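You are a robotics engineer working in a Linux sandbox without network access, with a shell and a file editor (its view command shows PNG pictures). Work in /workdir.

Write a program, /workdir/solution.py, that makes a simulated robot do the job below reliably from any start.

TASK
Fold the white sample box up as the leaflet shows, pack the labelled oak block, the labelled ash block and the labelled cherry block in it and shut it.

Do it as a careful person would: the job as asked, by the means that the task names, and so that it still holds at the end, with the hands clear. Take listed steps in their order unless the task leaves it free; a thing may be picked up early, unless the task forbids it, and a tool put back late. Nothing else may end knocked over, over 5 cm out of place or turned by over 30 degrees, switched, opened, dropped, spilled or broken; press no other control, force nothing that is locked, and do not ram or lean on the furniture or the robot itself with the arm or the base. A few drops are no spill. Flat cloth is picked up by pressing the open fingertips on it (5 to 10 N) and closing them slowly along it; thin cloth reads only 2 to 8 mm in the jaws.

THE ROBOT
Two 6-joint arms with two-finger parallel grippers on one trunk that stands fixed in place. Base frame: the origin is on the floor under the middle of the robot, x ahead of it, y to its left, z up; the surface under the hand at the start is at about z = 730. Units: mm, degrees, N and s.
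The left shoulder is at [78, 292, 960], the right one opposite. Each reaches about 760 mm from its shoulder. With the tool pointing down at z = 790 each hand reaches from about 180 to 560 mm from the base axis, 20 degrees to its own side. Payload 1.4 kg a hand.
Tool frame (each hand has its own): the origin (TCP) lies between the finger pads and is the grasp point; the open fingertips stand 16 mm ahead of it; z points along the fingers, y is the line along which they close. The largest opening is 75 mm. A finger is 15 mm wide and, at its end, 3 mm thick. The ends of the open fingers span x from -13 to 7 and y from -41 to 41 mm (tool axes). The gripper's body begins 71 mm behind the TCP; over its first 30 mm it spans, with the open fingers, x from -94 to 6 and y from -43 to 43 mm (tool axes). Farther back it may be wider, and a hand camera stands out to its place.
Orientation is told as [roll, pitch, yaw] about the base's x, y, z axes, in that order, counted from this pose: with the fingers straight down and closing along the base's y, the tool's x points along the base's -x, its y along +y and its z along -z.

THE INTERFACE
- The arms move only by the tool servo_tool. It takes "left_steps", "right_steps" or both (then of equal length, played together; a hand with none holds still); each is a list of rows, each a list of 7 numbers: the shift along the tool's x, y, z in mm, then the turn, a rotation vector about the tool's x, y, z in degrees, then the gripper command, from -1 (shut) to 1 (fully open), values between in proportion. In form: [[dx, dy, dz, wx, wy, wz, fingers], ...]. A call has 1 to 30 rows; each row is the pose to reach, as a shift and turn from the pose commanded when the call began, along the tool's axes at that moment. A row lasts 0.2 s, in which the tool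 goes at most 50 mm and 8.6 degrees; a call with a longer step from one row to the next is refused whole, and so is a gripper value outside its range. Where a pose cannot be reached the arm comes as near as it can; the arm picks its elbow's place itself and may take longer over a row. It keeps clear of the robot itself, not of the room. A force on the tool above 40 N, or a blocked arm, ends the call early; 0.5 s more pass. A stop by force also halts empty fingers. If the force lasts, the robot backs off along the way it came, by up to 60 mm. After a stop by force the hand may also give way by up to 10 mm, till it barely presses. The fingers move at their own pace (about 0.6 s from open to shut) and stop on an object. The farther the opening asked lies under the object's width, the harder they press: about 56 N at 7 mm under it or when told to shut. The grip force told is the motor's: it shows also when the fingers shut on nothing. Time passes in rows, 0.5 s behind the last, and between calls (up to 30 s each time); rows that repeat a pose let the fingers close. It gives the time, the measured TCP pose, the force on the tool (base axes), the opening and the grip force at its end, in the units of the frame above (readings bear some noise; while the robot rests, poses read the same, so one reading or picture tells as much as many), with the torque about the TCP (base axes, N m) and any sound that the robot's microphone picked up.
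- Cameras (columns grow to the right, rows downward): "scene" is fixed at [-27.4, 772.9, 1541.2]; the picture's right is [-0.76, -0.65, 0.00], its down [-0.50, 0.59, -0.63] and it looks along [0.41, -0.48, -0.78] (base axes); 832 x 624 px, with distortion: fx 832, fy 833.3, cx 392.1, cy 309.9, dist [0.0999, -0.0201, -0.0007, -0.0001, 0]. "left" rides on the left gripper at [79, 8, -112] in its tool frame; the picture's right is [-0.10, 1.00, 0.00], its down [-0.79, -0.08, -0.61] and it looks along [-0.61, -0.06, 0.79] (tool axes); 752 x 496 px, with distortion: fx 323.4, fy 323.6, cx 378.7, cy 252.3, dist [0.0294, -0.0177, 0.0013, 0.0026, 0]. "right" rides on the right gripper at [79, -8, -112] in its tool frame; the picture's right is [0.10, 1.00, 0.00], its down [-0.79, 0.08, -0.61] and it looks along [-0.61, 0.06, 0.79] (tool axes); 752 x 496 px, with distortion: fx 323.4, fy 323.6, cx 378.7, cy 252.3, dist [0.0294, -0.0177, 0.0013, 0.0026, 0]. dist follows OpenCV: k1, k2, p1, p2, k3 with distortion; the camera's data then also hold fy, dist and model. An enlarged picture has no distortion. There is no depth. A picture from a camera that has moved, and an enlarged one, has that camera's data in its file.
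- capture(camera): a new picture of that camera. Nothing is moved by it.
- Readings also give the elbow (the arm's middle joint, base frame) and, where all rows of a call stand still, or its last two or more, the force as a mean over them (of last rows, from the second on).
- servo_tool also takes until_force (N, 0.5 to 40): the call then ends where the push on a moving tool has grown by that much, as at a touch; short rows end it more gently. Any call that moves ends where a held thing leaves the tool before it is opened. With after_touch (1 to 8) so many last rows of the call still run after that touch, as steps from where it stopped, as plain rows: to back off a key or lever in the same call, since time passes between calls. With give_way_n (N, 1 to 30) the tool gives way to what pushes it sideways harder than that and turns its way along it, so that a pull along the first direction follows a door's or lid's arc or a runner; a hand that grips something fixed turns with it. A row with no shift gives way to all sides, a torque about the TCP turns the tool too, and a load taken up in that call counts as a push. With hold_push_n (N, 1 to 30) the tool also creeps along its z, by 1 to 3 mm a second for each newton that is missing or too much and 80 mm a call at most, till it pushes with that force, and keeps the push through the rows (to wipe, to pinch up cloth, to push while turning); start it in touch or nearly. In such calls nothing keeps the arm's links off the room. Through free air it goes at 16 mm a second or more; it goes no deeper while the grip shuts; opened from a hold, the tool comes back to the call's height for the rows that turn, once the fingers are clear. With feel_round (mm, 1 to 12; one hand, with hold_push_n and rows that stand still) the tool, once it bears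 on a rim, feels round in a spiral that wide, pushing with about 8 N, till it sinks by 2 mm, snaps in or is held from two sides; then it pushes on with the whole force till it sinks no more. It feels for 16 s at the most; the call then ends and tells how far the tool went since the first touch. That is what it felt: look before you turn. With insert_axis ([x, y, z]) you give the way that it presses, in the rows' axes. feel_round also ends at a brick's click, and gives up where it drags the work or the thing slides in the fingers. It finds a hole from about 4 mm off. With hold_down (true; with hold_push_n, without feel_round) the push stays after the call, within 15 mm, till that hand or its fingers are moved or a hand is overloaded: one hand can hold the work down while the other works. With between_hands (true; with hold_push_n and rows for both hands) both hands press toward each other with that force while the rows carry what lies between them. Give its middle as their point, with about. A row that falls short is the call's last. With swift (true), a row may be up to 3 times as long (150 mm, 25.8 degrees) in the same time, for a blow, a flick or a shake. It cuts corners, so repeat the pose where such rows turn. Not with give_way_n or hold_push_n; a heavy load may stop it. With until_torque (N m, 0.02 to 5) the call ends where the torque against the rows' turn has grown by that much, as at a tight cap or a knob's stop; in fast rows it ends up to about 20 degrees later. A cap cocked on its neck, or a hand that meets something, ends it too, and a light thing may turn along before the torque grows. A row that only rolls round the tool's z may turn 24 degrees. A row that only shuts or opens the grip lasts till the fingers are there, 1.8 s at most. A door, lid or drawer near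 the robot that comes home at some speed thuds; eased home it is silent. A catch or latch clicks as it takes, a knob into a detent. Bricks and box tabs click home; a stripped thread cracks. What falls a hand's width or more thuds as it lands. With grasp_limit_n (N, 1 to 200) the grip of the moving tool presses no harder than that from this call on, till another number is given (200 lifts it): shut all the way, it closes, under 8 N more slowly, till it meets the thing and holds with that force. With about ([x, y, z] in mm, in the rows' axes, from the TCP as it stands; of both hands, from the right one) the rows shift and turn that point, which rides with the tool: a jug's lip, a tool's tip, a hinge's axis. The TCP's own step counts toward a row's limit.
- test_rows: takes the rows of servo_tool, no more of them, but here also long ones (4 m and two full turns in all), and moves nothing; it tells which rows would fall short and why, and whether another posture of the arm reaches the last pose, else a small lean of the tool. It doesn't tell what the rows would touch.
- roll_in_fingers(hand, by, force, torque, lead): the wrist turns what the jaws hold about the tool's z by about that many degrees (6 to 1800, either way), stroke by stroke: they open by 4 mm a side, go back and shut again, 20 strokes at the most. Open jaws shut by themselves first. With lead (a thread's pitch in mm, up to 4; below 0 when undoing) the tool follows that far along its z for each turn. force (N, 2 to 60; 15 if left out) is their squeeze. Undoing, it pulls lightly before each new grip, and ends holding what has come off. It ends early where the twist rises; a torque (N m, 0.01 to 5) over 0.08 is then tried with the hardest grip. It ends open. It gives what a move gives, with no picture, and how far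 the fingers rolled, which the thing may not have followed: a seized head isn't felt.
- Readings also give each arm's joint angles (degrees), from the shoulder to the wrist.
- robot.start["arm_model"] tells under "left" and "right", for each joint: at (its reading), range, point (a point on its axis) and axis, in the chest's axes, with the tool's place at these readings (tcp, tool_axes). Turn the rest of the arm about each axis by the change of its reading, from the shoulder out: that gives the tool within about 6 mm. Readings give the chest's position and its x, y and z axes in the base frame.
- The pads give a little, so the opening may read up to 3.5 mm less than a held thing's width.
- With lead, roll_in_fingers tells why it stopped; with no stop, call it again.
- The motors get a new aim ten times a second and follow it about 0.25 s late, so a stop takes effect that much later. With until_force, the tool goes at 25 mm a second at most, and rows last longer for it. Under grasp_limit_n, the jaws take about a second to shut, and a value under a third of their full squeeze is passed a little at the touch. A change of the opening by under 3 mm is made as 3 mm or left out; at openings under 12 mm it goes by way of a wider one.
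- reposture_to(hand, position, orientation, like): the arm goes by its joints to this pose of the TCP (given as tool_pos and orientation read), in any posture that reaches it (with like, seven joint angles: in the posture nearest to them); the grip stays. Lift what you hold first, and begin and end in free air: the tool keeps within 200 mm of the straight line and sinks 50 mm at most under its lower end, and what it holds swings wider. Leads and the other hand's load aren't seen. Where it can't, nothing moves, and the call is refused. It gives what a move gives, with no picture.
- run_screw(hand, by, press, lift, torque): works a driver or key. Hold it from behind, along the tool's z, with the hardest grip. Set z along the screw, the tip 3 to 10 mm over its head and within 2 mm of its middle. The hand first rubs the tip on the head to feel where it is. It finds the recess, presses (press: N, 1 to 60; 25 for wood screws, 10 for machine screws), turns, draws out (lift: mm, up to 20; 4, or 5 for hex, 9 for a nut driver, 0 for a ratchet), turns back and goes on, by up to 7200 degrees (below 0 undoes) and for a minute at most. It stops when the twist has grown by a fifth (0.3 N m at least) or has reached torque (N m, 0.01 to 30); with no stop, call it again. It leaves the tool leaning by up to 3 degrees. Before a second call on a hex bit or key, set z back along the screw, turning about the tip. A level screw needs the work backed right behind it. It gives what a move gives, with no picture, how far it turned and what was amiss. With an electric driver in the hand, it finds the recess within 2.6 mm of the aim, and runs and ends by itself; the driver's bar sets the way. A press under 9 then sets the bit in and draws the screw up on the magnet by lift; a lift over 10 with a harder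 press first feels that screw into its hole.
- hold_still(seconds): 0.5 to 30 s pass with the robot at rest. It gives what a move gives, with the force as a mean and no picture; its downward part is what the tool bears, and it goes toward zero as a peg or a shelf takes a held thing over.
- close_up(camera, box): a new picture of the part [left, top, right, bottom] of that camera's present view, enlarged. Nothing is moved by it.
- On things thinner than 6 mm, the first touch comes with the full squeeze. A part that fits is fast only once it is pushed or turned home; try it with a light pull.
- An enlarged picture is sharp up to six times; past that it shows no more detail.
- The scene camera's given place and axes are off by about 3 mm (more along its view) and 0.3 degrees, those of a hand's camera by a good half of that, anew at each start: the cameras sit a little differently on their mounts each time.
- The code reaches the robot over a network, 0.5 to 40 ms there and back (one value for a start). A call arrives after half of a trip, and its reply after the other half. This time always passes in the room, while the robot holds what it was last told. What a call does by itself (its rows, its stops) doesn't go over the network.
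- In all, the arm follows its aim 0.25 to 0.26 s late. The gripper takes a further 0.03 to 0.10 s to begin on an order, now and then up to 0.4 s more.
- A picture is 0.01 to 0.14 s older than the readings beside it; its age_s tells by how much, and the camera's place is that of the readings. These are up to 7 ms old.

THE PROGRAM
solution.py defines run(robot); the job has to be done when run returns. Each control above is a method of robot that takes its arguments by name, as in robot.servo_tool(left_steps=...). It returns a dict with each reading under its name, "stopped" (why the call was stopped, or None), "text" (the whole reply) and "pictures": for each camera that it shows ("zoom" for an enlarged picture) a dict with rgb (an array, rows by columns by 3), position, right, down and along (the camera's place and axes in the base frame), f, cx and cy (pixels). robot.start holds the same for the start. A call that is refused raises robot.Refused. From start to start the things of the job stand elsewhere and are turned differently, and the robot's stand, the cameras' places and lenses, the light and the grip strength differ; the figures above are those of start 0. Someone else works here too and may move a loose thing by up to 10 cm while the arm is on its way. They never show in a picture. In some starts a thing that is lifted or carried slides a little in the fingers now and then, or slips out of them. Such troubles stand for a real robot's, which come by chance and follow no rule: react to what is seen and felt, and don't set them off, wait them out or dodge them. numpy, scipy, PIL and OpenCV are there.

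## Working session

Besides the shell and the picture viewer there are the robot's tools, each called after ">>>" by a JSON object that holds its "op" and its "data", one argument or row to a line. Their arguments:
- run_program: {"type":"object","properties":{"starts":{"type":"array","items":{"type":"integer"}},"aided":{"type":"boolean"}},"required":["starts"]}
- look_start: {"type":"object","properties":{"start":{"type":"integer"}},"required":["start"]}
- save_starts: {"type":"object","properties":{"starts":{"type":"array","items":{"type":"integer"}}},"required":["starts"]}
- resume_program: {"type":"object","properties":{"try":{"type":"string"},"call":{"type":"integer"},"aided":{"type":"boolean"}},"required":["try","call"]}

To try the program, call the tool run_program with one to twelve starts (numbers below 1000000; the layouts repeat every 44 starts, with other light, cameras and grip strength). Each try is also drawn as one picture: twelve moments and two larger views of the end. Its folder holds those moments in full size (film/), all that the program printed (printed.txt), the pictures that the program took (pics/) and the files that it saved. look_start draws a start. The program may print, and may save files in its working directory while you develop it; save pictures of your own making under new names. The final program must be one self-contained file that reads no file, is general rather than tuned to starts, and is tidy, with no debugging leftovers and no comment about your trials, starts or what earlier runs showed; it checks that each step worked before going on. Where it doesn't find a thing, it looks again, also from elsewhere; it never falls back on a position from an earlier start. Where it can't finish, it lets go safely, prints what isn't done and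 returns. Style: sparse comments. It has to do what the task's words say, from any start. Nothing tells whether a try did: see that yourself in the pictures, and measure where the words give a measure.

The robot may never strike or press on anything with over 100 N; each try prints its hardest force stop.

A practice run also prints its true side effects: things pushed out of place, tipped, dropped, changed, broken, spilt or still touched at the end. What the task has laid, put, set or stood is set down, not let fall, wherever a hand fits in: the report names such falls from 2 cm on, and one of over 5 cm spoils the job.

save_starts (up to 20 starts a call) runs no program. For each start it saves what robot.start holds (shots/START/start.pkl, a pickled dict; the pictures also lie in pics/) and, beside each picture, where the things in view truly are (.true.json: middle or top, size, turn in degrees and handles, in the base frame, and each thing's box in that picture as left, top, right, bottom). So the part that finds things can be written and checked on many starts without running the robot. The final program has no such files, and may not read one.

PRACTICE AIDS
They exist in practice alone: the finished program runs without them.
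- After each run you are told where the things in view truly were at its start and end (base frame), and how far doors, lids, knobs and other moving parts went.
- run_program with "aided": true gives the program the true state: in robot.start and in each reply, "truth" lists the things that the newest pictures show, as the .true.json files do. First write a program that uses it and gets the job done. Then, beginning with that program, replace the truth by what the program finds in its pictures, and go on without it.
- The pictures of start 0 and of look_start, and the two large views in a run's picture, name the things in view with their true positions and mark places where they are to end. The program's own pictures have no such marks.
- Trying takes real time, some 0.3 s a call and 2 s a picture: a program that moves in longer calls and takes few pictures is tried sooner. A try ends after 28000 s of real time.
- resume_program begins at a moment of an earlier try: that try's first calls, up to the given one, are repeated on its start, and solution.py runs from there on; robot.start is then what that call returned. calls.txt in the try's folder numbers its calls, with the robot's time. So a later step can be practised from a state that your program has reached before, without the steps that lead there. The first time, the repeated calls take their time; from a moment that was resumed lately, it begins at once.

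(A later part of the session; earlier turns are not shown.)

>>> {"op": "run_program", "data": {
  "starts": [105,129,93,104,114,84,440,881,1322,1763,2204,2646]
}}

```text
start 105: the program ran to its end; ended at 1845 s after 1032 calls; force stops 0; side effects: none; picture: runs/095_start105/film.png
truly, at the start (base frame, mm): white sample box middle [469.0, 211.0, 731.0], turned 22.0 degrees; labelled oak block middle [742.0, -149.0, 751.0], turned 66.0 degrees; white sample box inside top [468.0, 213.0, 733.0], turned 22.0 degrees; labelled ash block middle [669.0, -116.0, 751.0], turned 66.0 degrees; labelled cherry block middle [596.0, -84.0, 751.0], turned 66.0 degrees; white sample box left side middle [357.0, 166.0, 731.0], turned to 0.0 degrees (shut 90.0, open 0.0); white sample box left front ear middle [399.0, 61.0, 731.0], turned to -0.0 degrees (shut 90.0, open 0.0); white sample box left back ear middle [316.0, 268.0, 731.0], turned to 0.0 degrees (shut 90.0, open 0.0); white sample box front wall middle [510.0, 108.0, 731.0], turned to -0.0 degrees (shut 90.0, open 0.0); white sample box back wall middle [427.0, 314.0, 731.0], turned to -0.0 degrees (shut 90.0, open 0.0); white sample box wall top middle [521.0, 83.0, 731.0], turned to -0.0 degrees (shut 90.0, open 0.0); white sample box inner wall middle [531.0, 58.0, 731.0], turned to -0.0 degrees (shut 90.0, open 0.0); white sample box left lid wing middle [284.0, 373.0, 731.0], turned to 0.0 degrees (shut 90.0, open 0.0); white sample box right side middle [580.0, 257.0, 731.0], turned to 0.0 degrees (shut 90.0, open 0.0); white sample box lid middle [387.0, 411.0, 731.0], turned to -0.0 degrees (shut 90.0, open 0.0); white sample box right front ear middle [623.0, 152.0, 731.0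], turned to -0.0 degrees (shut 90.0, open 0.0)
truly, at the end (base frame, mm): white sample box left back ear middle [386.0, 116.0, 756.0], turned to 93.2 degrees (shut 90.0, open 0.0); white sample box wall top middle [417.0, -61.0, 779.0], turned to 90.7 degrees (shut 90.0, open 0.0); white sample box back wall middle [455.0, 105.0, 756.0], turned to 90.6 degrees (shut 90.0, open 0.0); white sample box front wall middle [417.0, -64.0, 756.0], turned to 89.4 degrees (shut 90.0, open 0.0); white sample box inner wall middle [418.0, -57.0, 756.0], turned to 88.4 degrees (shut 90.0, open 0.0); white sample box left lid wing middle [346.0, 43.0, 757.0], turned to 87.8 degrees (shut 90.0, open 0.0); white sample box left side middle [342.0, 42.0, 756.0], turned to 89.6 degrees (shut 90.0, open 0.0)
truly, parts that move: white sample box left side turns from 90 (shut) to 0 (open) degrees: 0 at the start, 0 to 140.1 on the way, 89.6 at the end; white sample box left front ear turns from 90 (shut) to 0 (open) degrees: -0 at the start, -8.3 to 130.7 on the way, 89.6 at the end; white sample box left back ear turns from 90 (shut) to 0 (open) degrees: 0 at the start, -8.5 to 164.8 on the way, 93.2 at the end; white sample box front wall turns from 90 (shut) to 0 (open) degrees: -0 at the start, -1.2 to 91.7 on the way, 89.4 at the end; white sample box back wall turns from 90 (shut) to 0 (open) degrees: -0 at the start, -1.5 to 90.6 on the way, 90.6 at the end; white sample box wall top turns from 90 (shut) to 0 (open) degrees: -0 at the start, -0.2 to 97 on the way, 90.7 at the end; white sample box inner wall turns from 90 (shut) to 0 (open) degrees: -0 at the start, -0 to 109.4 on the way, 88.4 at the end; white sample box left lid wing turns from 90 (shut) to 0 (open) degrees: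 0 at the start, 0 to 108.4 on the way, 87.8 at the end
The box is folded, packed and shut.

start 129: the program ran to its end; ended at 1722 s after 986 calls; force stops 0; side effects: none; picture: runs/095_start129/film.png
truly, at the start (base frame, mm): white sample box middle [458.0, 119.0, 731.0], turned 7.0 degrees; labelled oak block middle [520.0, -187.0, 751.0], turned -61.0 degrees; white sample box inside top [458.0, 121.0, 733.0], turned 7.0 degrees; labelled ash block middle [590.0, -148.0, 751.0], turned -61.0 degrees; labelled cherry block middle [660.0, -110.0, 751.0], turned -61.0 degrees; white sample box left back ear middle [324.0, 213.0, 731.0], turned to 0.0 degrees (shut 90.0, open 0.0); white sample box left side middle [338.0, 103.0, 731.0], turned to 0.0 degrees (shut 90.0, open 0.0); white sample box back wall middle [443.0, 229.0, 731.0], turned to -0.0 degrees (shut 90.0, open 0.0); white sample box left lid wing middle [320.0, 322.0, 731.0], turned to 0.0 degrees (shut 90.0, open 0.0); white sample box lid middle [430.0, 333.0, 731.0], turned to 0.0 degrees (shut 90.0, open 0.0); white sample box left front ear middle [353.0, -8.0, 731.0], turned to -0.0 degrees (shut 90.0, open 0.0); white sample box front wall middle [472.0, 9.0, 731.0], turned to -0.0 degrees (shut 90.0, open 0.0); white sample box right back ear middle [563.0, 244.0, 731.0], turned to 0.0 degrees (shut 90.0, open 0.0); white sample box right side middle [577.0, 135.0, 731.0], turned to 0.0 degrees (shut 90.0, open 0.0); white sample box wall top middle [476.0, -18.0, 731.0], turned to -0.0 degrees (shut 90.0, open 0.0); white sample box inner wall middle [479.0, -45.0, 731.0], turned to 0.0 degrees (shut 90.0, open 0.0)
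truly, at the end (base frame, mm): white sample box middle [437.0, 54.0, 731.0], turned -13.0 degrees; white sample box left back ear middle [387.0, 149.0, 756.0], turned to 92.6 degrees (shut 90.0, open 0.0); white sample box back wall middle [456.0, 138.0, 756.0], turned to 90.6 degrees (shut 90.0, open 0.0); white sample box left lid wing middle [347.0, 77.0, 757.0], turned to 87.8 degrees (shut 90.0, open 0.0); white sample box left side middle [342.0, 76.0, 756.0], turned to 89.7 degrees (shut 90.0, open 0.0); white sample box lid middle [438.0, 58.0, 776.0], turned to 92.1 degrees (shut 90.0, open 0.0); white sample box wall top middle [418.0, -28.0, 780.0], turned to 90.5 degrees (shut 90.0, open 0.0)
truly, parts that move: white sample box left back ear turns from 90 (shut) to 0 (open) degrees: 0 at the start, -7.6 to 164.5 on the way, 92.6 at the end; white sample box left side turns from 90 (shut) to 0 (open) degrees: 0 at the start, 0 to 139.6 on the way, 89.7 at the end; white sample box back wall turns from 90 (shut) to 0 (open) degrees: -0 at the start, -1 to 90.6 on the way, 90.6 at the end; white sample box left lid wing turns from 90 (shut) to 0 (open) degrees: 0 at the start, 0 to 107.6 on the way, 87.8 at the end; white sample box lid turns from 90 (shut) to 0 (open) degrees: 0 at the start, -0.8 to 92.1 on the way, 92.1 at the end; white sample box left front ear turns from 90 (shut) to 0 (open) degrees: -0 at the start, -7.4 to 131.1 on the way, 89.6 at the end; white sample box front wall turns from 90 (shut) to 0 (open) degrees: -0 at the start, -0.4 to 91.7 on the way, 89.4 at the end; white sample box right back ear turns from 90 (shut) to 0 (open) degrees: 0 at the start, -13.4 to 154.4 on the way, 91.4 at the end
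The box is folded, packed and shut.

start 93: the program ran to its end; ended at 1590 s after 915 calls; force stops 0; side effects: none; picture: runs/095_start93/film.png
truly, at the start (base frame, mm): white sample box middle [422.0, 60.0, 731.0], turned 0.0 degrees; labelled oak block middle [519.0, -283.0, 751.0], turned -100.0 degrees; white sample box inside top [422.0, 61.0, 733.0], turned 0.0 degrees; labelled ash block middle [597.0, -298.0, 751.0], turned -100.0 degrees; labelled cherry block middle [676.0, -312.0, 751.0], turned -100.0 degrees; white sample box left side middle [301.0, 59.0, 731.0], turned to 0.0 degrees (shut 90.0, open 0.0); white sample box left front ear middle [302.0, -54.0, 731.0], turned to -0.0 degrees (shut 90.0, open 0.0); white sample box left back ear middle [300.0, 169.0, 731.0], turned to 0.0 degrees (shut 90.0, open 0.0); white sample box front wall middle [423.0, -51.0, 731.0], turned to -0.0 degrees (shut 90.0, open 0.0); white sample box wall top middle [423.0, -79.0, 731.0], turned to -0.0 degrees (shut 90.0, open 0.0); white sample box inner wall middle [423.0, -105.0, 731.0], turned to -0.0 degrees (shut 90.0, open 0.0); white sample box back wall middle [421.0, 170.0, 731.0], turned to -0.0 degrees (shut 90.0, open 0.0); white sample box left lid wing middle [309.0, 278.0, 731.0], turned to 0.0 degrees (shut 90.0, open 0.0); white sample box right side middle [542.0, 61.0, 731.0], turned to 0.0 degrees (shut 90.0, open 0.0); white sample box right front ear middle [543.0, -52.0, 731.0], turned to -0.0 degrees (shut 90.0, open 0.0); white sample box lid middle [420.0, 276.0, 731.0], turned to 0.0 degrees (shut 90.0, open 0.0)
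truly, at the end (base frame, mm): white sample box middle [412.0, 46.0, 731.0], turned -14.0 degrees; white sample box left back ear middle [363.0, 142.0, 756.0], turned to 93.0 degrees (shut 90.0, open 0.0); white sample box back wall middle [432.0, 130.0, 756.0], turned to 90.5 degrees (shut 90.0, open 0.0); order board middle [597.0, -297.0, 736.0], turned -101.0 degrees; white sample box left lid wing middle [322.0, 70.0, 757.0], turned to 87.8 degrees (shut 90.0, open 0.0); white sample box left side middle [318.0, 69.0, 756.0], turned to 89.6 degrees (shut 90.0, open 0.0); white sample box right back ear middle [499.0, 111.0, 756.0], turned to 90.1 degrees (shut 90.0, open 0.0); white sample box lid middle [413.0, 51.0, 776.0], turned to 92.2 degrees (shut 90.0, open 0.0); white sample box wall top middle [392.0, -35.0, 780.0], turned to 84.3 degrees (shut 90.0, open 0.0); white sample box front wall middle [391.0, -38.0, 756.0], turned to 89.4 degrees (shut 90.0, open 0.0)
truly, parts that move: white sample box left side turns from 90 (shut) to 0 (open) degrees: 0 at the start, 0 to 140.4 on the way, 89.6 at the end; white sample box left front ear turns from 90 (shut) to 0 (open) degrees: -0 at the start, -9 to 131.7 on the way, 89.6 at the end; white sample box left back ear turns from 90 (shut) to 0 (open) degrees: 0 at the start, -9.2 to 164.1 on the way, 93 at the end; white sample box front wall turns from 90 (shut) to 0 (open) degrees: -0 at the start, -0.6 to 91.7 on the way, 89.4 at the end; white sample box wall top turns from 90 (shut) to 0 (open) degrees: -0 at the start, -0.4 to 90.1 on the way, 84.3 at the end; white sample box inner wall turns from 90 (shut) to 0 (open) degrees: -0 at the start, -0 to 121.4 on the way, 94.8 at the end; white sample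 box back wall turns from 90 (shut) to 0 (open) degrees: -0 at the start, -1.4 to 90.6 on the way, 90.5 at the end; white sample box left lid wing turns from 90 (shut) to 0 (open) degrees: 0 at the start, 0 to 109.9 on the way, 87.8 at the end
The box is folded, packed and shut.

start 104: the program ran to its end; ended at 2033 s after 1169 calls; force stops 0; side effects: none; picture: runs/095_start104/film.png
truly, at the start (base frame, mm): white sample box middle [502.0, 134.0, 731.0], turned 4.0 degrees; labelled oak block middle [493.0, -286.0, 751.0], turned -83.0 degrees; white sample box inside top [502.0, 135.0, 733.0], turned 4.0 degrees; labelled ash block middle [572.0, -276.0, 751.0], turned -83.0 degrees; labelled cherry block middle [652.0, -266.0, 751.0], turned -83.0 degrees; white sample box left side middle [381.0, 125.0, 731.0], turned to 0.0 degrees (shut 90.0, open 0.0); white sample box left front ear middle [390.0, 13.0, 731.0], turned to -0.0 degrees (shut 90.0, open 0.0); white sample box left back ear middle [374.0, 235.0, 731.0], turned to 0.0 degrees (shut 90.0, open 0.0); white sample box front wall middle [510.0, 23.0, 731.0], turned to -0.0 degrees (shut 90.0, open 0.0); white sample box wall top middle [512.0, -4.0, 731.0], turned to -0.0 degrees (shut 90.0, open 0.0); white sample box inner wall middle [514.0, -31.0, 731.0], turned to -0.0 degrees (shut 90.0, open 0.0); white sample box back wall middle [494.0, 244.0, 731.0], turned to -0.0 degrees (shut 90.0, open 0.0); white sample box left lid wing middle [376.0, 344.0, 731.0], turned to 0.0 degrees (shut 90.0, open 0.0); white sample box lid middle [486.0, 349.0, 731.0], turned to 0.0 degrees (shut 90.0, open 0.0)
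truly, at the end (base frame, mm): white sample box left back ear middle [397.0, 144.0, 756.0], turned to 92.5 degrees (shut 90.0, open 0.0); white sample box back wall middle [465.0, 131.0, 756.0], turned to 90.5 degrees (shut 90.0, open 0.0); order board middle [572.0, -276.0, 736.0], turned -83.0 degrees; white sample box left lid wing middle [355.0, 73.0, 757.0], turned to 87.8 degrees (shut 90.0, open 0.0); white sample box left side middle [350.0, 72.0, 756.0], turned to 89.6 degrees (shut 90.0, open 0.0); white sample box lid middle [445.0, 52.0, 776.0], turned to 92.2 degrees (shut 90.0, open 0.0); white sample box right back ear middle [532.0, 111.0, 756.0], turned to 90.4 degrees (shut 90.0, open 0.0); white sample box wall top middle [423.0, -33.0, 780.0], turned to 86.8 degrees (shut 90.0, open 0.0)
truly, parts that move: white sample box left side turns from 90 (shut) to 0 (open) degrees: 0 at the start, 0 to 139.8 on the way, 89.6 at the end; white sample box left front ear turns from 90 (shut) to 0 (open) degrees: -0 at the start, -7.7 to 131.3 on the way, 89.6 at the end; white sample box left back ear turns from 90 (shut) to 0 (open) degrees: 0 at the start, -8 to 163.9 on the way, 92.5 at the end; white sample box front wall turns from 90 (shut) to 0 (open) degrees: -0 at the start, -1.9 to 91.8 on the way, 89.4 at the end; white sample box wall top turns from 90 (shut) to 0 (open) degrees: -0 at the start, -0.9 to 90.2 on the way, 86.8 at the end; white sample box inner wall turns from 90 (shut) to 0 (open) degrees: -0 at the start, -0 to 109.4 on the way, 92.3 at the end; white sample box back wall turns from 90 (shut) to 0 (open) degrees: -0 at the start, -1.4 to 90.6 on the way, 90.5 at the end; white sample box left lid wing turns from 90 (shut)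 to 0 (open) degrees: 0 at the start, 0 to 107.6 on the way, 87.8 at the end
The box is folded, packed and shut.

start 114: the program ran to its end; ended at 1860 s after 1038 calls; force stops 0; side effects: none; picture: runs/095_start114/film.png
truly, at the start (base frame, mm): white sample box middle [493.0, 233.0, 731.0], turned -5.0 degrees; labelled oak block middle [675.0, -79.0, 751.0], turned 159.0 degrees; white sample box inside top [493.0, 235.0, 733.0], turned -5.0 degrees; labelled ash block middle [647.0, -153.0, 751.0], turned 159.0 degrees; labelled cherry block middle [619.0, -228.0, 751.0], turned 159.0 degrees; white sample box left front ear middle [362.0, 133.0, 731.0], turned to -0.0 degrees (shut 90.0, open 0.0); white sample box left side middle [372.0, 245.0, 731.0], turned to 0.0 degrees (shut 90.0, open 0.0); white sample box front wall middle [482.0, 123.0, 731.0], turned to -0.0 degrees (shut 90.0, open 0.0); white sample box wall top middle [479.0, 96.0, 731.0], turned to -0.0 degrees (shut 90.0, open 0.0); white sample box inner wall middle [477.0, 69.0, 731.0], turned to -0.0 degrees (shut 90.0, open 0.0); white sample box left back ear middle [383.0, 354.0, 731.0], turned to 0.0 degrees (shut 90.0, open 0.0); white sample box back wall middle [503.0, 343.0, 731.0], turned to -0.0 degrees (shut 90.0, open 0.0); white sample box right front ear middle [602.0, 110.0, 731.0], turned to -0.0 degrees (shut 90.0, open 0.0); white sample box right side middle [613.0, 222.0, 731.0], turned to 0.0 degrees (shut 90.0, open 0.0); white sample box left lid wing middle [403.0, 462.0, 731.0], turned to 0.0 degrees (shut 90.0, open 0.0); white sample box right back ear middle [623.0, 331.0, 731.0], turned to 0.0 degrees (shut 90.0, open 0.0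)
truly, at the end (base frame, mm): white sample box middle [418.0, 59.0, 731.0], turned -14.0 degrees; white sample box back wall middle [439.0, 142.0, 756.0], turned to 90.6 degrees (shut 90.0, open 0.0); white sample box left lid wing middle [329.0, 83.0, 757.0], turned to 87.8 degrees (shut 90.0, open 0.0); white sample box left side middle [324.0, 82.0, 756.0], turned to 89.6 degrees (shut 90.0, open 0.0); white sample box lid middle [419.0, 63.0, 776.0], turned to 92.1 degrees (shut 90.0, open 0.0); white sample box right back ear middle [505.0, 121.0, 756.0], turned to 93.7 degrees (shut 90.0, open 0.0); white sample box wall top middle [398.0, -22.0, 779.0], turned to 91.1 degrees (shut 90.0, open 0.0); white sample box front wall middle [398.0, -26.0, 756.0], turned to 89.4 degrees (shut 90.0, open 0.0)
truly, parts that move: white sample box left front ear turns from 90 (shut) to 0 (open) degrees: -0 at the start, -10.9 to 131.4 on the way, 89.6 at the end; white sample box left side turns from 90 (shut) to 0 (open) degrees: 0 at the start, 0 to 141.3 on the way, 89.6 at the end; white sample box front wall turns from 90 (shut) to 0 (open) degrees: -0 at the start, -2.4 to 91.9 on the way, 89.4 at the end; white sample box wall top turns from 90 (shut) to 0 (open) degrees: -0 at the start, -0.7 to 97 on the way, 91.1 at the end; white sample box inner wall turns from 90 (shut) to 0 (open) degrees: -0 at the start, -0 to 104.2 on the way, 88.1 at the end; white sample box left back ear turns from 90 (shut) to 0 (open) degrees: 0 at the start, -11.2 to 164.5 on the way, 93.4 at the end; white sample box back wall turns from 90 (shut) to 0 (open) degrees: -0 at the start, -1.4 to 90.7 on the way, 90.6 at the end; white sample box right front ear turns from 90 (shut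) to 0 (open) degrees: -0 at the start, -14 to 130.7 on the way, 89.6 at the end
The box is folded, packed and shut.

start 84: the program ran to its end; ended at 1793 s after 1003 calls; force stops 2, the hardest at 40 N; side effects: none; picture: runs/095_start84/film.png
truly, at the start (base frame, mm): white sample box middle [467.0, 226.0, 731.0], turned -11.0 degrees; labelled oak block middle [601.0, -213.0, 751.0], turned -24.0 degrees; white sample box inside top [467.0, 227.0, 733.0], turned -11.0 degrees; labelled ash block middle [634.0, -140.0, 751.0], turned -24.0 degrees; labelled cherry block middle [667.0, -67.0, 751.0], turned -24.0 degrees; white sample box left front ear middle [327.0, 139.0, 731.0], turned to -0.0 degrees (shut 90.0, open 0.0); white sample box left side middle [349.0, 249.0, 731.0], turned to 0.0 degrees (shut 90.0, open 0.0); white sample box front wall middle [445.0, 117.0, 731.0], turned to -0.0 degrees (shut 90.0, open 0.0); white sample box wall top middle [440.0, 90.0, 731.0], turned to -0.0 degrees (shut 90.0, open 0.0); white sample box inner wall middle [434.0, 64.0, 731.0], turned to -0.0 degrees (shut 90.0, open 0.0); white sample box left back ear middle [370.0, 357.0, 731.0], turned to 0.0 degrees (shut 90.0, open 0.0); white sample box back wall middle [489.0, 334.0, 731.0], turned to -0.0 degrees (shut 90.0, open 0.0); white sample box right front ear middle [563.0, 92.0, 731.0], turned to -0.0 degrees (shut 90.0, open 0.0); order board middle [634.0, -140.0, 736.0], turned -24.0 degrees; white sample box right side middle [585.0, 202.0, 731.0], turned to 0.0 degrees (shut 90.0, open 0.0); white sample box left lid wing middle [401.0, 462.0, 731.0], turned to 0.0 degrees (shut 90.0, open 0.0)
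truly, at the end (base frame, mm): white sample box middle [446.0, 11.0, 731.0], turned -13.0 degrees; white sample box inside top [447.0, 13.0, 733.0], turned -13.0 degrees; white sample box left back ear middle [396.0, 106.0, 756.0], turned to 92.4 degrees (shut 90.0, open 0.0); white sample box wall top middle [428.0, -70.0, 780.0], turned to 78.9 degrees (shut 90.0, open 0.0); white sample box front wall middle [427.0, -74.0, 756.0], turned to 89.5 degrees (shut 90.0, open 0.0); white sample box back wall middle [465.0, 95.0, 756.0], turned to 90.5 degrees (shut 90.0, open 0.0); white sample box inner wall middle [429.0, -67.0, 757.0], turned to 100.1 degrees (shut 90.0, open 0.0); white sample box lid flap middle [431.0, -59.0, 753.0], turned to 102.6 degrees (shut 90.0, open 0.0); white sample box left lid wing middle [356.0, 34.0, 757.0], turned to 87.8 degrees (shut 90.0, open 0.0); white sample box left side middle [352.0, 32.0, 756.0], turned to 89.6 degrees (shut 90.0, open 0.0)
truly, parts that move: white sample box left front ear turns from 90 (shut) to 0 (open) degrees: -0 at the start, -10.5 to 130.9 on the way, 89.6 at the end; white sample box left side turns from 90 (shut) to 0 (open) degrees: 0 at the start, 0 to 141.1 on the way, 89.6 at the end; white sample box front wall turns from 90 (shut) to 0 (open) degrees: -0 at the start, -1.3 to 91.6 on the way, 89.5 at the end; white sample box wall top turns from 90 (shut) to 0 (open) degrees: -0 at the start, -0.9 to 83.2 on the way, 78.9 at the end; white sample box inner wall turns from 90 (shut) to 0 (open) degrees: -0 at the start, -0 to 122.4 on the way, 100.1 at the end; white sample box left back ear turns from 90 (shut) to 0 (open) degrees: 0 at the start, -10.8 to 164.8 on the way, 92.4 at the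 end; white sample box back wall turns from 90 (shut) to 0 (open) degrees: -0 at the start, -1.5 to 90.6 on the way, 90.5 at the end; white sample box right front ear turns from 90 (shut) to 0 (open) degrees: -0 at the start, -16 to 127.3 on the way, 89.6 at the end
The box is folded, packed and shut.

start 440: the program ran to its end; ended at 1844 s after 1006 calls; force stops 2, the hardest at 40 N; side effects: none; picture: runs/095_start440/film.png
truly, at the start (base frame, mm): white sample box middle [336.0, 246.0, 731.0], turned -7.0 degrees; labelled oak block middle [517.0, -143.0, 751.0], turned 71.0 degrees; white sample box inside top [336.0, 248.0, 733.0], turned -7.0 degrees; labelled ash block middle [441.0, -117.0, 751.0], turned 71.0 degrees; labelled cherry block middle [366.0, -90.0, 751.0], turned 71.0 degrees; white sample box front wall middle [324.0, 136.0, 731.0], turned to -0.0 degrees (shut 90.0, open 0.0); white sample box wall top middle [320.0, 109.0, 731.0], turned to -0.0 degrees (shut 90.0, open 0.0); white sample box right side middle [456.0, 232.0, 731.0], turned to 0.0 degrees (shut 90.0, open 0.0); white sample box left side middle [216.0, 260.0, 731.0], turned to 0.0 degrees (shut 90.0, open 0.0); white sample box inner wall middle [317.0, 82.0, 731.0], turned to 0.0 degrees (shut 90.0, open 0.0); white sample box back wall middle [349.0, 356.0, 731.0], turned to -0.0 degrees (shut 90.0, open 0.0); white sample box right front ear middle [443.0, 121.0, 731.0], turned to -0.0 degrees (shut 90.0, open 0.0); white sample box left front ear middle [204.0, 148.0, 731.0], turned to -0.0 degrees (shut 90.0, open 0.0); white sample box right back ear middle [469.0, 342.0, 731.0], turned to 0.0 degrees (shut 90.0, open 0.0);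 white sample box left back ear middle [229.0, 369.0, 731.0], turned to 0.0 degrees (shut 90.0, open 0.0); white sample box lid middle [361.0, 461.0, 731.0], turned to 0.0 degrees (shut 90.0, open 0.0)
truly, at the end (base frame, mm): white sample box back wall middle [371.0, 206.0, 756.0], turned to 90.6 degrees (shut 90.0, open 0.0); white sample box lid middle [365.0, 124.0, 776.0], turned to 92.1 degrees (shut 90.0, open 0.0); white sample box left lid wing middle [272.0, 129.0, 757.0], turned to 87.8 degrees (shut 90.0, open 0.0); white sample box left side middle [268.0, 127.0, 756.0], turned to 89.6 degrees (shut 90.0, open 0.0); white sample box right lid wing middle [457.0, 115.0, 757.0], turned to 87.8 degrees (shut 90.0, open 0.0); white sample box right side middle [461.0, 112.0, 756.0], turned to 89.5 degrees (shut 90.0, open 0.0); box leaflet middle [665.0, 278.0, 863.0], turned -93.0 degrees; order board middle [441.0, -117.0, 736.0], turned 71.0 degrees; white sample box wall top middle [358.0, 36.0, 780.0], turned to 89.4 degrees (shut 90.0, open 0.0); white sample box lid flap middle [359.0, 48.0, 753.0], turned to 102.6 degrees (shut 90.0, open 0.0); white sample box inner wall middle [359.0, 40.0, 756.0], turned to 89.8 degrees (shut 90.0, open 0.0); white sample box front wall middle [358.0, 33.0, 756.0], turned to 89.4 degrees (shut 90.0, open 0.0)
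truly, parts that move: white sample box front wall turns from 90 (shut) to 0 (open) degrees: -0 at the start, -1.5 to 91.5 on the way, 89.4 at the end; white sample box wall top turns from 90 (shut) to 0 (open) degrees: -0 at the start, -0.5 to 93.1 on the way, 89.4 at the end; white sample box right side turns from 90 (shut) to 0 (open) degrees: 0 at the start, 0 to 143.1 on the way, 89.5 at the end; white sample box left side turns from 90 (shut) to 0 (open) degrees: 0 at the start, 0 to 140.8 on the way, 89.6 at the end; white sample box inner wall turns from 90 (shut) to 0 (open) degrees: 0 at the start, 0 to 110.5 on the way, 89.8 at the end; white sample box back wall turns from 90 (shut) to 0 (open) degrees: -0 at the start, -1.5 to 90.6 on the way, 90.6 at the end; white sample box right front ear turns from 90 (shut) to 0 (open) degrees: -0 at the start, -14.8 to 128.4 on the way, 89.6 at the end; white sample box left front ear turns from 90 (shut) to 0 (open) degrees: -0 at the start, -9.8 to 131.5 on the way, 89.6 at the end
The box is folded, packed and shut.

start 881: the program ran to its end; ended at 1646 s after 929 calls; force stops 0; side effects: none; picture: runs/095_start881/film.png
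truly, at the start (base frame, mm): white sample box middle [307.0, 78.0, 731.0], turned -8.0 degrees; labelled oak block middle [484.0, -327.0, 751.0], turned 38.0 degrees; white sample box inside top [307.0, 80.0, 733.0], turned -8.0 degrees; labelled ash block middle [434.0, -264.0, 751.0], turned 38.0 degrees; labelled cherry block middle [385.0, -201.0, 751.0], turned 38.0 degrees; white sample box front wall middle [292.0, -31.0, 731.0], turned to -0.0 degrees (shut 90.0, open 0.0); white sample box wall top middle [288.0, -58.0, 731.0], turned to -0.0 degrees (shut 90.0, open 0.0); white sample box left front ear middle [172.0, -16.0, 731.0], turned to -0.0 degrees (shut 90.0, open 0.0); white sample box left side middle [187.0, 95.0, 731.0], turned to 0.0 degrees (shut 90.0, open 0.0); white sample box inner wall middle [284.0, -85.0, 731.0], turned to 0.0 degrees (shut 90.0, open 0.0); white sample box right front ear middle [411.0, -49.0, 731.0], turned to -0.0 degrees (shut 90.0, open 0.0); white sample box right side middle [426.0, 62.0, 731.0], turned to 0.0 degrees (shut 90.0, open 0.0); white sample box back wall middle [322.0, 188.0, 731.0], turned to -0.0 degrees (shut 90.0, open 0.0); white sample box left back ear middle [202.0, 204.0, 731.0], turned to 0.0 degrees (shut 90.0, open 0.0); white sample box right back ear middle [441.0, 171.0, 731.0], turned to 0.0 degrees (shut 90.0, open 0.0); order board middle [434.0, -264.0, 736.0], turned 38.0 degrees
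truly, at the end (base frame, mm): white sample box middle [388.0, 51.0, 731.0], turned -12.0 degrees; order board middle [434.0, -264.0, 736.0], turned 38.0 degrees; white sample box left back ear middle [337.0, 145.0, 756.0], turned to 93.5 degrees (shut 90.0, open 0.0); white sample box back wall middle [406.0, 135.0, 756.0], turned to 90.6 degrees (shut 90.0, open 0.0); white sample box left lid wing middle [298.0, 72.0, 757.0], turned to 87.8 degrees (shut 90.0, open 0.0); white sample box left side middle [294.0, 70.0, 756.0], turned to 89.6 degrees (shut 90.0, open 0.0); white sample box lid middle [389.0, 55.0, 776.0], turned to 92.1 degrees (shut 90.0, open 0.0); white sample box wall top middle [371.0, -31.0, 780.0], turned to 84.0 degrees (shut 90.0, open 0.0); white sample box front wall middle [371.0, -34.0, 756.0], turned to 89.4 degrees (shut 90.0, open 0.0)
truly, parts that move: white sample box front wall turns from 90 (shut) to 0 (open) degrees: -0 at the start, -0.6 to 92 on the way, 89.4 at the end; white sample box wall top turns from 90 (shut) to 0 (open) degrees: -0 at the start, -1.4 to 88.9 on the way, 84 at the end; white sample box left front ear turns from 90 (shut) to 0 (open) degrees: -0 at the start, -9.2 to 131.5 on the way, 89.6 at the end; white sample box left side turns from 90 (shut) to 0 (open) degrees: 0 at the start, 0 to 140.5 on the way, 89.6 at the end; white sample box inner wall turns from 90 (shut) to 0 (open) degrees: 0 at the start, 0 to 122.3 on the way, 95.1 at the end; white sample box right front ear turns from 90 (shut) to 0 (open) degrees: -0 at the start, -13 to 131.2 on the way, 89.6 at the end; white sample box right side turns from 90 (shut) to 0 (open) degrees: 0 at the start, 0 to 142.3 on the way, 90 at the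 end; white sample box back wall turns from 90 (shut) to 0 (open) degrees: -0 at the start, -0.5 to 90.6 on the way, 90.6 at the end
The box is folded, packed and shut.

start 1322: the program ran to its end; ended at 1830 s after 1019 calls; force stops 0; side effects: none; picture: runs/095_start1322/film.png
truly, at the start (base frame, mm): white sample box middle [312.0, 55.0, 731.0], turned 20.0 degrees; labelled oak block middle [346.0, -227.0, 751.0], turned -100.0 degrees; white sample box inside top [311.0, 57.0, 733.0], turned 20.0 degrees; labelled ash block middle [425.0, -241.0, 751.0], turned -100.0 degrees; labelled cherry block middle [504.0, -254.0, 751.0], turned -100.0 degrees; white sample box left side middle [199.0, 13.0, 731.0], turned to 0.0 degrees (shut 90.0, open 0.0); white sample box back wall middle [274.0, 159.0, 731.0], turned to -0.0 degrees (shut 90.0, open 0.0); white sample box front wall middle [351.0, -49.0, 731.0], turned to -0.0 degrees (shut 90.0, open 0.0); order board middle [425.0, -241.0, 736.0], turned -100.0 degrees; white sample box left back ear middle [161.0, 116.0, 731.0], turned to 0.0 degrees (shut 90.0, open 0.0); white sample box left front ear middle [238.0, -92.0, 731.0], turned to -0.0 degrees (shut 90.0, open 0.0); white sample box wall top middle [360.0, -75.0, 731.0], turned to -0.0 degrees (shut 90.0, open 0.0); white sample box right side middle [425.0, 97.0, 731.0], turned to 0.0 degrees (shut 90.0, open 0.0); white sample box inner wall middle [369.0, -100.0, 731.0], turned to 0.0 degrees (shut 90.0, open 0.0); white sample box right back ear middle [387.0, 200.0, 731.0], turned to 0.0 degrees (shut 90.0, open 0.0); white sample box right front ear middle [464.0, -9.0, 731.0], turned to -0.0 degrees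 (shut 90.0, open 0.0)
truly, at the end (base frame, mm): white sample box middle [395.0, 41.0, 731.0], turned -11.0 degrees; order board middle [426.0, -241.0, 736.0], turned -100.0 degrees; white sample box left back ear middle [343.0, 135.0, 756.0], turned to 93.2 degrees (shut 90.0, open 0.0); white sample box back wall middle [412.0, 126.0, 756.0], turned to 90.6 degrees (shut 90.0, open 0.0); white sample box wall top middle [379.0, -40.0, 779.0], turned to 91.1 degrees (shut 90.0, open 0.0); white sample box left lid wing middle [305.0, 62.0, 757.0], turned to 87.8 degrees (shut 90.0, open 0.0); white sample box left side middle [301.0, 61.0, 756.0], turned to 89.6 degrees (shut 90.0, open 0.0); white sample box lid middle [396.0, 46.0, 776.0], turned to 92.1 degrees (shut 90.0, open 0.0); white sample box front wall middle [378.0, -44.0, 756.0], turned to 89.4 degrees (shut 90.0, open 0.0); white sample box inner wall middle [380.0, -37.0, 756.0], turned to 88.1 degrees (shut 90.0, open 0.0); white sample box left front ear middle [313.0, -27.0, 756.0], turned to 89.6 degrees (shut 90.0, open 0.0); white sample box lid flap middle [381.0, -29.0, 753.0], turned to 102.6 degrees (shut 90.0, open 0.0)
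truly, parts that move: white sample box left side turns from 90 (shut) to 0 (open) degrees: 0 at the start, 0 to 141.1 on the way, 89.6 at the end; white sample box back wall turns from 90 (shut) to 0 (open) degrees: -0 at the start, -0.7 to 90.7 on the way, 90.6 at the end; white sample box front wall turns from 90 (shut) to 0 (open) degrees: -0 at the start, -3.1 to 92.3 on the way, 89.4 at the end; white sample box left back ear turns from 90 (shut) to 0 (open) degrees: 0 at the start, -10.8 to 164.7 on the way, 93.2 at the end; white sample box left front ear turns from 90 (shut) to 0 (open) degrees: -0 at the start, -10.5 to 130.7 on the way, 89.6 at the end; white sample box wall top turns from 90 (shut) to 0 (open) degrees: -0 at the start, -1.4 to 96.4 on the way, 91.1 at the end; white sample box right side turns from 90 (shut) to 0 (open) degrees: 0 at the start, 0 to 141.4 on the way, 89.7 at the end; white sample box inner wall turns from 90 (shut) to 0 (open) degrees: 0 at the start, 0 to 106.1 on the way, 88.1 at the end
The box is folded, packed and shut.

start 1763: the program ran to its end; ended at 3652 s after 2196 calls; force stops 0; side effects: none; picture: runs/095_start1763/film.png
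truly, at the start (base frame, mm): white sample box middle [356.0, 238.0, 731.0], turned 0.0 degrees; labelled oak block middle [250.0, -31.0, 751.0], turned 180.0 degrees; white sample box inside top [355.0, 240.0, 733.0], turned 0.0 degrees; labelled ash block middle [250.0, -111.0, 751.0], turned 180.0 degrees; labelled cherry block middle [250.0, -191.0, 751.0], turned 180.0 degrees; order board middle [250.0, -111.0, 736.0], turned 180.0 degrees; white sample box inner wall middle [357.0, 73.0, 731.0], turned to 0.0 degrees (shut 90.0, open 0.0); white sample box wall top middle [357.0, 100.0, 731.0], turned to -0.0 degrees (shut 90.0, open 0.0); white sample box left front ear middle [236.0, 125.0, 731.0], turned to -0.0 degrees (shut 90.0, open 0.0); white sample box front wall middle [356.0, 127.0, 731.0], turned to -0.0 degrees (shut 90.0, open 0.0); white sample box left side middle [235.0, 237.0, 731.0], turned to 0.0 degrees (shut 90.0, open 0.0); white sample box right front ear middle [477.0, 127.0, 731.0], turned to -0.0 degrees (shut 90.0, open 0.0); white sample box left back ear middle [234.0, 347.0, 731.0], turned to 0.0 degrees (shut 90.0, open 0.0); white sample box back wall middle [355.0, 349.0, 731.0], turned to -0.0 degrees (shut 90.0, open 0.0); white sample box right side middle [476.0, 239.0, 731.0], turned to 0.0 degrees (shut 90.0, open 0.0); white sample box right back ear middle [475.0, 349.0, 731.0], turned to 0.0 degrees (shut 90.0, open 0.0)
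truly, at the end (base frame, mm): white sample box middle [419.0, 61.0, 731.0], turned -14.0 degrees; white sample box left back ear middle [370.0, 159.0, 756.0], turned to 90.0 degrees (shut 90.0, open 0.0); white sample box back wall middle [439.0, 147.0, 756.0], turned to 86.8 degrees (shut 90.0, open 0.0); order board middle [249.0, -132.0, 736.0], turned 175.0 degrees; white sample box left lid wing middle [329.0, 86.0, 773.0], turned to 87.5 degrees (shut 90.0, open 0.0); white sample box lid middle [421.0, 70.0, 791.0], turned to 85.3 degrees (shut 90.0, open 0.0); white sample box left side middle [325.0, 84.0, 756.0], turned to 89.2 degrees (shut 90.0, open 0.0); box leaflet middle [675.0, 310.0, 863.0], turned -92.0 degrees; white sample box wall top middle [399.0, -20.0, 780.0], turned to 86.7 degrees (shut 90.0, open 0.0)
truly, parts that move: white sample box inner wall turns from 90 (shut) to 0 (open) degrees: 0 at the start, 0 to 121.3 on the way, 92.5 at the end; white sample box wall top turns from 90 (shut) to 0 (open) degrees: -0 at the start, -0.6 to 91.9 on the way, 86.7 at the end; white sample box left front ear turns from 90 (shut) to 0 (open) degrees: -0 at the start, -10.3 to 131.2 on the way, 89.6 at the end; white sample box front wall turns from 90 (shut) to 0 (open) degrees: -0 at the start, -3.7 to 91.8 on the way, 89.4 at the end; white sample box left side turns from 90 (shut) to 0 (open) degrees: 0 at the start, 0 to 141 on the way, 89.2 at the end; white sample box right front ear turns from 90 (shut) to 0 (open) degrees: -0 at the start, -14.8 to 128 on the way, 89.6 at the end; white sample box left back ear turns from 90 (shut) to 0 (open) degrees: 0 at the start, -10.6 to 164.6 on the way, 90 at the end; white sample box back wall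 turns from 90 (shut) to 0 (open) degrees: -0 at the start, -1.3 to 90.6 on the way, 86.8 at the end
Not done: shutting the lid (the lid stays ajar).

start 2204: the program ran to its end; ended at 3459 s after 2006 calls; force stops 2, the hardest at 40 N; side effects: none; picture: runs/095_start2204/film.png
truly, at the start (base frame, mm): white sample box middle [402.0, 246.0, 731.0], turned 16.0 degrees; labelled oak block middle [376.0, -82.0, 751.0], turned -114.0 degrees; white sample box inside top [401.0, 248.0, 733.0], turned 16.0 degrees; labelled ash block middle [449.0, -115.0, 751.0], turned -114.0 degrees; labelled cherry block middle [522.0, -148.0, 751.0], turned -114.0 degrees; white sample box left front ear middle [316.0, 105.0, 731.0], turned to -0.0 degrees (shut 90.0, open 0.0); white sample box left side middle [286.0, 213.0, 731.0], turned to 0.0 degrees (shut 90.0, open 0.0); white sample box front wall middle [432.0, 140.0, 731.0], turned to -0.0 degrees (shut 90.0, open 0.0); white sample box wall top middle [439.0, 113.0, 731.0], turned to -0.0 degrees (shut 90.0, open 0.0); white sample box inner wall middle [447.0, 87.0, 731.0], turned to -0.0 degrees (shut 90.0, open 0.0); white sample box left back ear middle [256.0, 319.0, 731.0], turned to 0.0 degrees (shut 90.0, open 0.0); white sample box back wall middle [372.0, 353.0, 731.0], turned to -0.0 degrees (shut 90.0, open 0.0); white sample box right front ear middle [548.0, 171.0, 731.0], turned to -0.0 degrees (shut 90.0, open 0.0); white sample box right side middle [518.0, 279.0, 731.0], turned to 0.0 degrees (shut 90.0, open 0.0); white sample box left lid wing middle [236.0, 427.0, 731.0], turned to 0.0 degrees (shut 90.0, open 0.0); white sample box right back ear middle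 [488.0, 385.0, 731.0], turned to 0.0 degrees (shut 90.0, open 0.0)
truly, at the end (base frame, mm): white sample box middle [356.0, 132.0, 732.0], turned -22.0 degrees; labelled oak block middle [372.0, -90.0, 751.0], turned -112.0 degrees; white sample box inside top [356.0, 134.0, 733.0], turned -22.0 degrees; labelled ash block middle [446.0, -120.0, 751.0], turned -112.0 degrees; labelled cherry block middle [520.0, -150.0, 751.0], turned -112.0 degrees; white sample box left back ear middle [317.0, 247.0, 763.0], turned to 74.1 degrees (shut 90.0, open 0.0); white sample box left lid wing middle [337.0, 377.0, 732.0], turned to 1.1 degrees (shut 90.0, open 0.0); white sample box lid middle [438.0, 332.0, 731.0], turned to 0.0 degrees (shut 90.0, open 0.0); white sample box back wall middle [398.0, 235.0, 731.0], turned to -0.0 degrees (shut 90.0, open 0.0); white sample box lid flap middle [477.0, 426.0, 732.0], turned to 0.1 degrees (shut 90.0, open 0.0); white sample box left side middle [259.0, 172.0, 754.0], turned to 71.0 degrees (shut 90.0, open 0.0); white sample box right back ear middle [465.0, 188.0, 762.0], turned to 69.4 degrees (shut 90.0, open 0.0); white sample box right lid wing middle [542.0, 293.0, 732.0], turned to 0.2 degrees (shut 90.0, open 0.0); box leaflet middle [676.0, 392.0, 863.0], turned -83.0 degrees; white sample box left front ear middle [250.0, 79.0, 763.0], turned to 76.5 degrees (shut 90.0, open 0.0); white sample box right side middle [452.0, 93.0, 755.0], turned to 72.2 degrees (shut 90.0, open 0.0)
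truly, parts that move: white sample box left front ear turns from 90 (shut) to 0 (open) degrees: -0 at the start, -9.7 to 132.9 on the way, 76.5 at the end; white sample box left side turns from 90 (shut) to 0 (open) degrees: 0 at the start, 0 to 140.7 on the way, 71 at the end; white sample box front wall turns from 90 (shut) to 0 (open) degrees: -0 at the start, -2.2 to 91.7 on the way, 23.3 at the end; white sample box wall top turns from 90 (shut) to 0 (open) degrees: -0 at the start, -0.6 to 97 on the way, 49.1 at the end; white sample box inner wall turns from 90 (shut) to 0 (open) degrees: -0 at the start, -0.1 to 108.5 on the way, 61.7 at the end; white sample box left back ear turns from 90 (shut) to 0 (open) degrees: 0 at the start, -10 to 160.9 on the way, 74.1 at the end; white sample box back wall turns from 90 (shut) to 0 (open) degrees: -0 at the start, -2.4 to 3.7 on the way, -0 at the end; white sample box right front ear turns from 90 (shut) to 0 (open) degrees: -0 at the start, -16.3 to 126.7 on the way, 72.8 at the end
Not done: locking the front wall, folding the lid's flaps, packing the blocks, shutting the lid (the front wall keeps springing back).

start 2646: the program ran to its end; ended at 1922 s after 1070 calls; force stops 1, the hardest at 40 N; side effects: none; picture: runs/095_start2646/film.png
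truly, at the start (base frame, mm): white sample box middle [337.0, 215.0, 731.0], turned 27.0 degrees; labelled oak block middle [423.0, -101.0, 751.0], turned 118.0 degrees; white sample box inside top [336.0, 217.0, 733.0], turned 27.0 degrees; labelled ash block middle [353.0, -139.0, 751.0], turned 118.0 degrees; labelled cherry block middle [282.0, -176.0, 751.0], turned 118.0 degrees; order board middle [353.0, -139.0, 736.0], turned 118.0 degrees; white sample box left side middle [229.0, 161.0, 731.0], turned to 0.0 degrees (shut 90.0, open 0.0); white sample box left front ear middle [280.0, 61.0, 731.0], turned to -0.0 degrees (shut 90.0, open 0.0); white sample box front wall middle [387.0, 116.0, 731.0], turned to -0.0 degrees (shut 90.0, open 0.0); white sample box wall top middle [399.0, 92.0, 731.0], turned to -0.0 degrees (shut 90.0, open 0.0); white sample box left back ear middle [179.0, 259.0, 731.0], turned to 0.0 degrees (shut 90.0, open 0.0); white sample box back wall middle [287.0, 314.0, 731.0], turned to -0.0 degrees (shut 90.0, open 0.0); white sample box inner wall middle [411.0, 68.0, 731.0], turned to -0.0 degrees (shut 90.0, open 0.0); white sample box right side middle [444.0, 270.0, 731.0], turned to 0.0 degrees (shut 90.0, open 0.0); white sample box right front ear middle [495.0, 169.0, 731.0], turned to -0.0 degrees (shut 90.0, open 0.0); white sample box right back ear middle [394.0, 368.0, 731.0], turned to 0.0 degrees (shut 90.0, open 0.0)
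truly, at the end (base frame, mm): white sample box middle [366.0, 106.0, 731.0], turned -7.0 degrees; white sample box left back ear middle [307.0, 195.0, 756.0], turned to 92.7 degrees (shut 90.0, open 0.0); white sample box back wall middle [377.0, 191.0, 756.0], turned to 90.6 degrees (shut 90.0, open 0.0); white sample box lid middle [367.0, 110.0, 776.0], turned to 92.1 degrees (shut 90.0, open 0.0); order board middle [353.0, -139.0, 736.0], turned 118.0 degrees; white sample box left lid wing middle [275.0, 119.0, 757.0], turned to 87.8 degrees (shut 90.0, open 0.0); white sample box left side middle [270.0, 117.0, 756.0], turned to 89.6 degrees (shut 90.0, open 0.0); white sample box right lid wing middle [459.0, 97.0, 757.0], turned to 87.8 degrees (shut 90.0, open 0.0); white sample box right side middle [462.0, 94.0, 756.0], turned to 89.6 degrees (shut 90.0, open 0.0); white sample box wall top middle [356.0, 23.0, 780.0], turned to 86.7 degrees (shut 90.0, open 0.0); box leaflet middle [721.0, 343.0, 863.0], turned -103.0 degrees; white sample box lid flap middle [358.0, 35.0, 753.0], turned to 102.6 degrees (shut 90.0, open 0.0)
truly, parts that move: white sample box left side turns from 90 (shut) to 0 (open) degrees: 0 at the start, 0 to 141.4 on the way, 89.6 at the end; white sample box left front ear turns from 90 (shut) to 0 (open) degrees: -0 at the start, -11.3 to 131 on the way, 89.6 at the end; white sample box front wall turns from 90 (shut) to 0 (open) degrees: -0 at the start, -4.7 to 91.5 on the way, 89.4 at the end; white sample box wall top turns from 90 (shut) to 0 (open) degrees: -0 at the start, -1.5 to 90.4 on the way, 86.7 at the end; white sample box left back ear turns from 90 (shut) to 0 (open) degrees: 0 at the start, -11.5 to 164.9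 on the way, 92.7 at the end; white sample box back wall turns from 90 (shut) to 0 (open) degrees: -0 at the start, -1.6 to 90.7 on the way, 90.6 at the end; white sample box inner wall turns from 90 (shut) to 0 (open) degrees: -0 at the start, -0 to 121 on the way, 92.4 at the end; white sample box right side turns from 90 (shut) to 0 (open) degrees: 0 at the start, 0 to 143.2 on the way, 89.6 at the end
The box is folded, packed and shut.
```

```bash
cd /workdir; ls runs/095_start1763 runs/095_start1763/film; ls runs/095_start1763/pics | wc -l; ls runs/095_start1763/pics | sed -n 100,106p; head -c 1500 runs/095_start1763/calls.txt; echo; sed -n 900,905p runs/095_start1763/calls.txt | cut -c1-400; cat tools/pics.py
```

```text
runs/095_start1763:
calls.txt
film
film.png
pics
printed.txt
solution.py

runs/095_start1763/film:
00_0s.png
01_238s.png
02_606s.png
03_926s.png
04_1171s.png
05_1440s.png
06_2115s.png
07_2601s.png
08_3035s.png
09_3292s.png
10_3436s.png
11_3652s.png
1210
1072_right.png
1075_left.json
1075_left.png
1078_right.json
1078_right.png
107_right.json
107_right.png
1 0.1 s capture
2 0.9 s capture
3 1.0 s capture
4 4.7 s servo_tool
5 10.1 s servo_tool
6 11.1 s hold_still
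7 11.1 s capture
8 11.4 s capture
9 14.2 s servo_tool
10 16.5 s servo_tool
11 17.5 s hold_still
12 17.5 s capture
13 17.8 s capture
14 22.8 s servo_tool
15 26.4 s servo_tool
16 27.4 s hold_still
17 27.4 s capture
18 27.8 s capture
19 33.7 s servo_tool
20 35.7 s servo_tool
21 36.7 s hold_still
22 36.7 s capture
23 37.2 s capture
24 44.3 s servo_tool
25 47.0 s servo_tool
26 49.2 s servo_tool
27 50.2 s hold_still
28 50.2 s capture
29 50.8 s capture
30 53.7 s servo_tool
31 56.0 s servo_tool
32 57.0 s hold_still
33 57.0 s capture
34 57.7 s capture
35 62.7 s servo_tool
36 69.4 s servo_tool
37 73.6 s servo_tool
38 74.6 s hold_still
39 74.6 s capture
40 75.3 s capture
41 77.0 s capture
42 83.5 s servo_tool
43 84.5 s hold_still
44 84.5 s capture
45 89.0 s servo_tool
46 90.0 s hold_still
47 90.0 s capture
48 93.4 s servo_tool
49 94.4 s hold_still
50 94.4 s capture
51 98.2 s servo_tool
52 99.2 s hold_still
53 99.2 s capture
54 103.6 s servo_tool
55 104.6 s hold_still
56 104.6 s capture
57 110.0 s servo_tool
58 110.8 s reposture_to
59 115.9 s servo_tool
60 116.9 s hold_still
61 117.0 s capture
62 123.2 s servo_tool
63 127.3 s servo_tool
64 128.3 s hold_still
65 128.3 s capture
66 128.4 s capture
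67 128.5 s close_up
68 133.4 s servo_tool
69 138.0 s servo_tool
70 139.0 s hold_still
71 139.0 s capture
72 139.1 s capture
73 141.0 s servo_tool
74 142.3 s servo_tool
75 145.4 s servo_tool

900 1592.0 s servo_tool
901 1593.0 s hold_still
902 1593.0 s capture
903 1594.7 s servo_tool
904 1596.0 s servo_tool
905 1597.5 s servo_tool
# montage of the n-th pictures of a run: python3 tools/pics.py run_start n n ...  -> view/a.png
import sys,glob
from PIL import Image
fs=sorted((f for f in glob.glob(f'/workdir/runs/{sys.argv[1]}/pics/*.png') if not f.split('/')[-1].startswith('000')),key=lambda f:int(f.split('/')[-1].split('_')[0]))
import pickle; off=len(fs)-pickle.load(open(f'/workdir/runs/{sys.argv[1]}/log.pkl','rb'))[-1]['pic']
ns=[int(n)+off for n in sys.argv[2:]]; w,h=(640,424) if len(ns)>1 else (900,600); W=Image.new('RGB',(w*min(2,len(ns)),h*((len(ns)+1)//2)))
for i,n in enumerate(ns): im=Image.open(fs[n-1]).convert('RGB'); k=min(w/im.width,h/im.height); W.paste(im.resize((int(im.width*k),int(im.height*k))),(w*(i%2),h*(i//2)))
W.save('/workdir/view/a.png')
```

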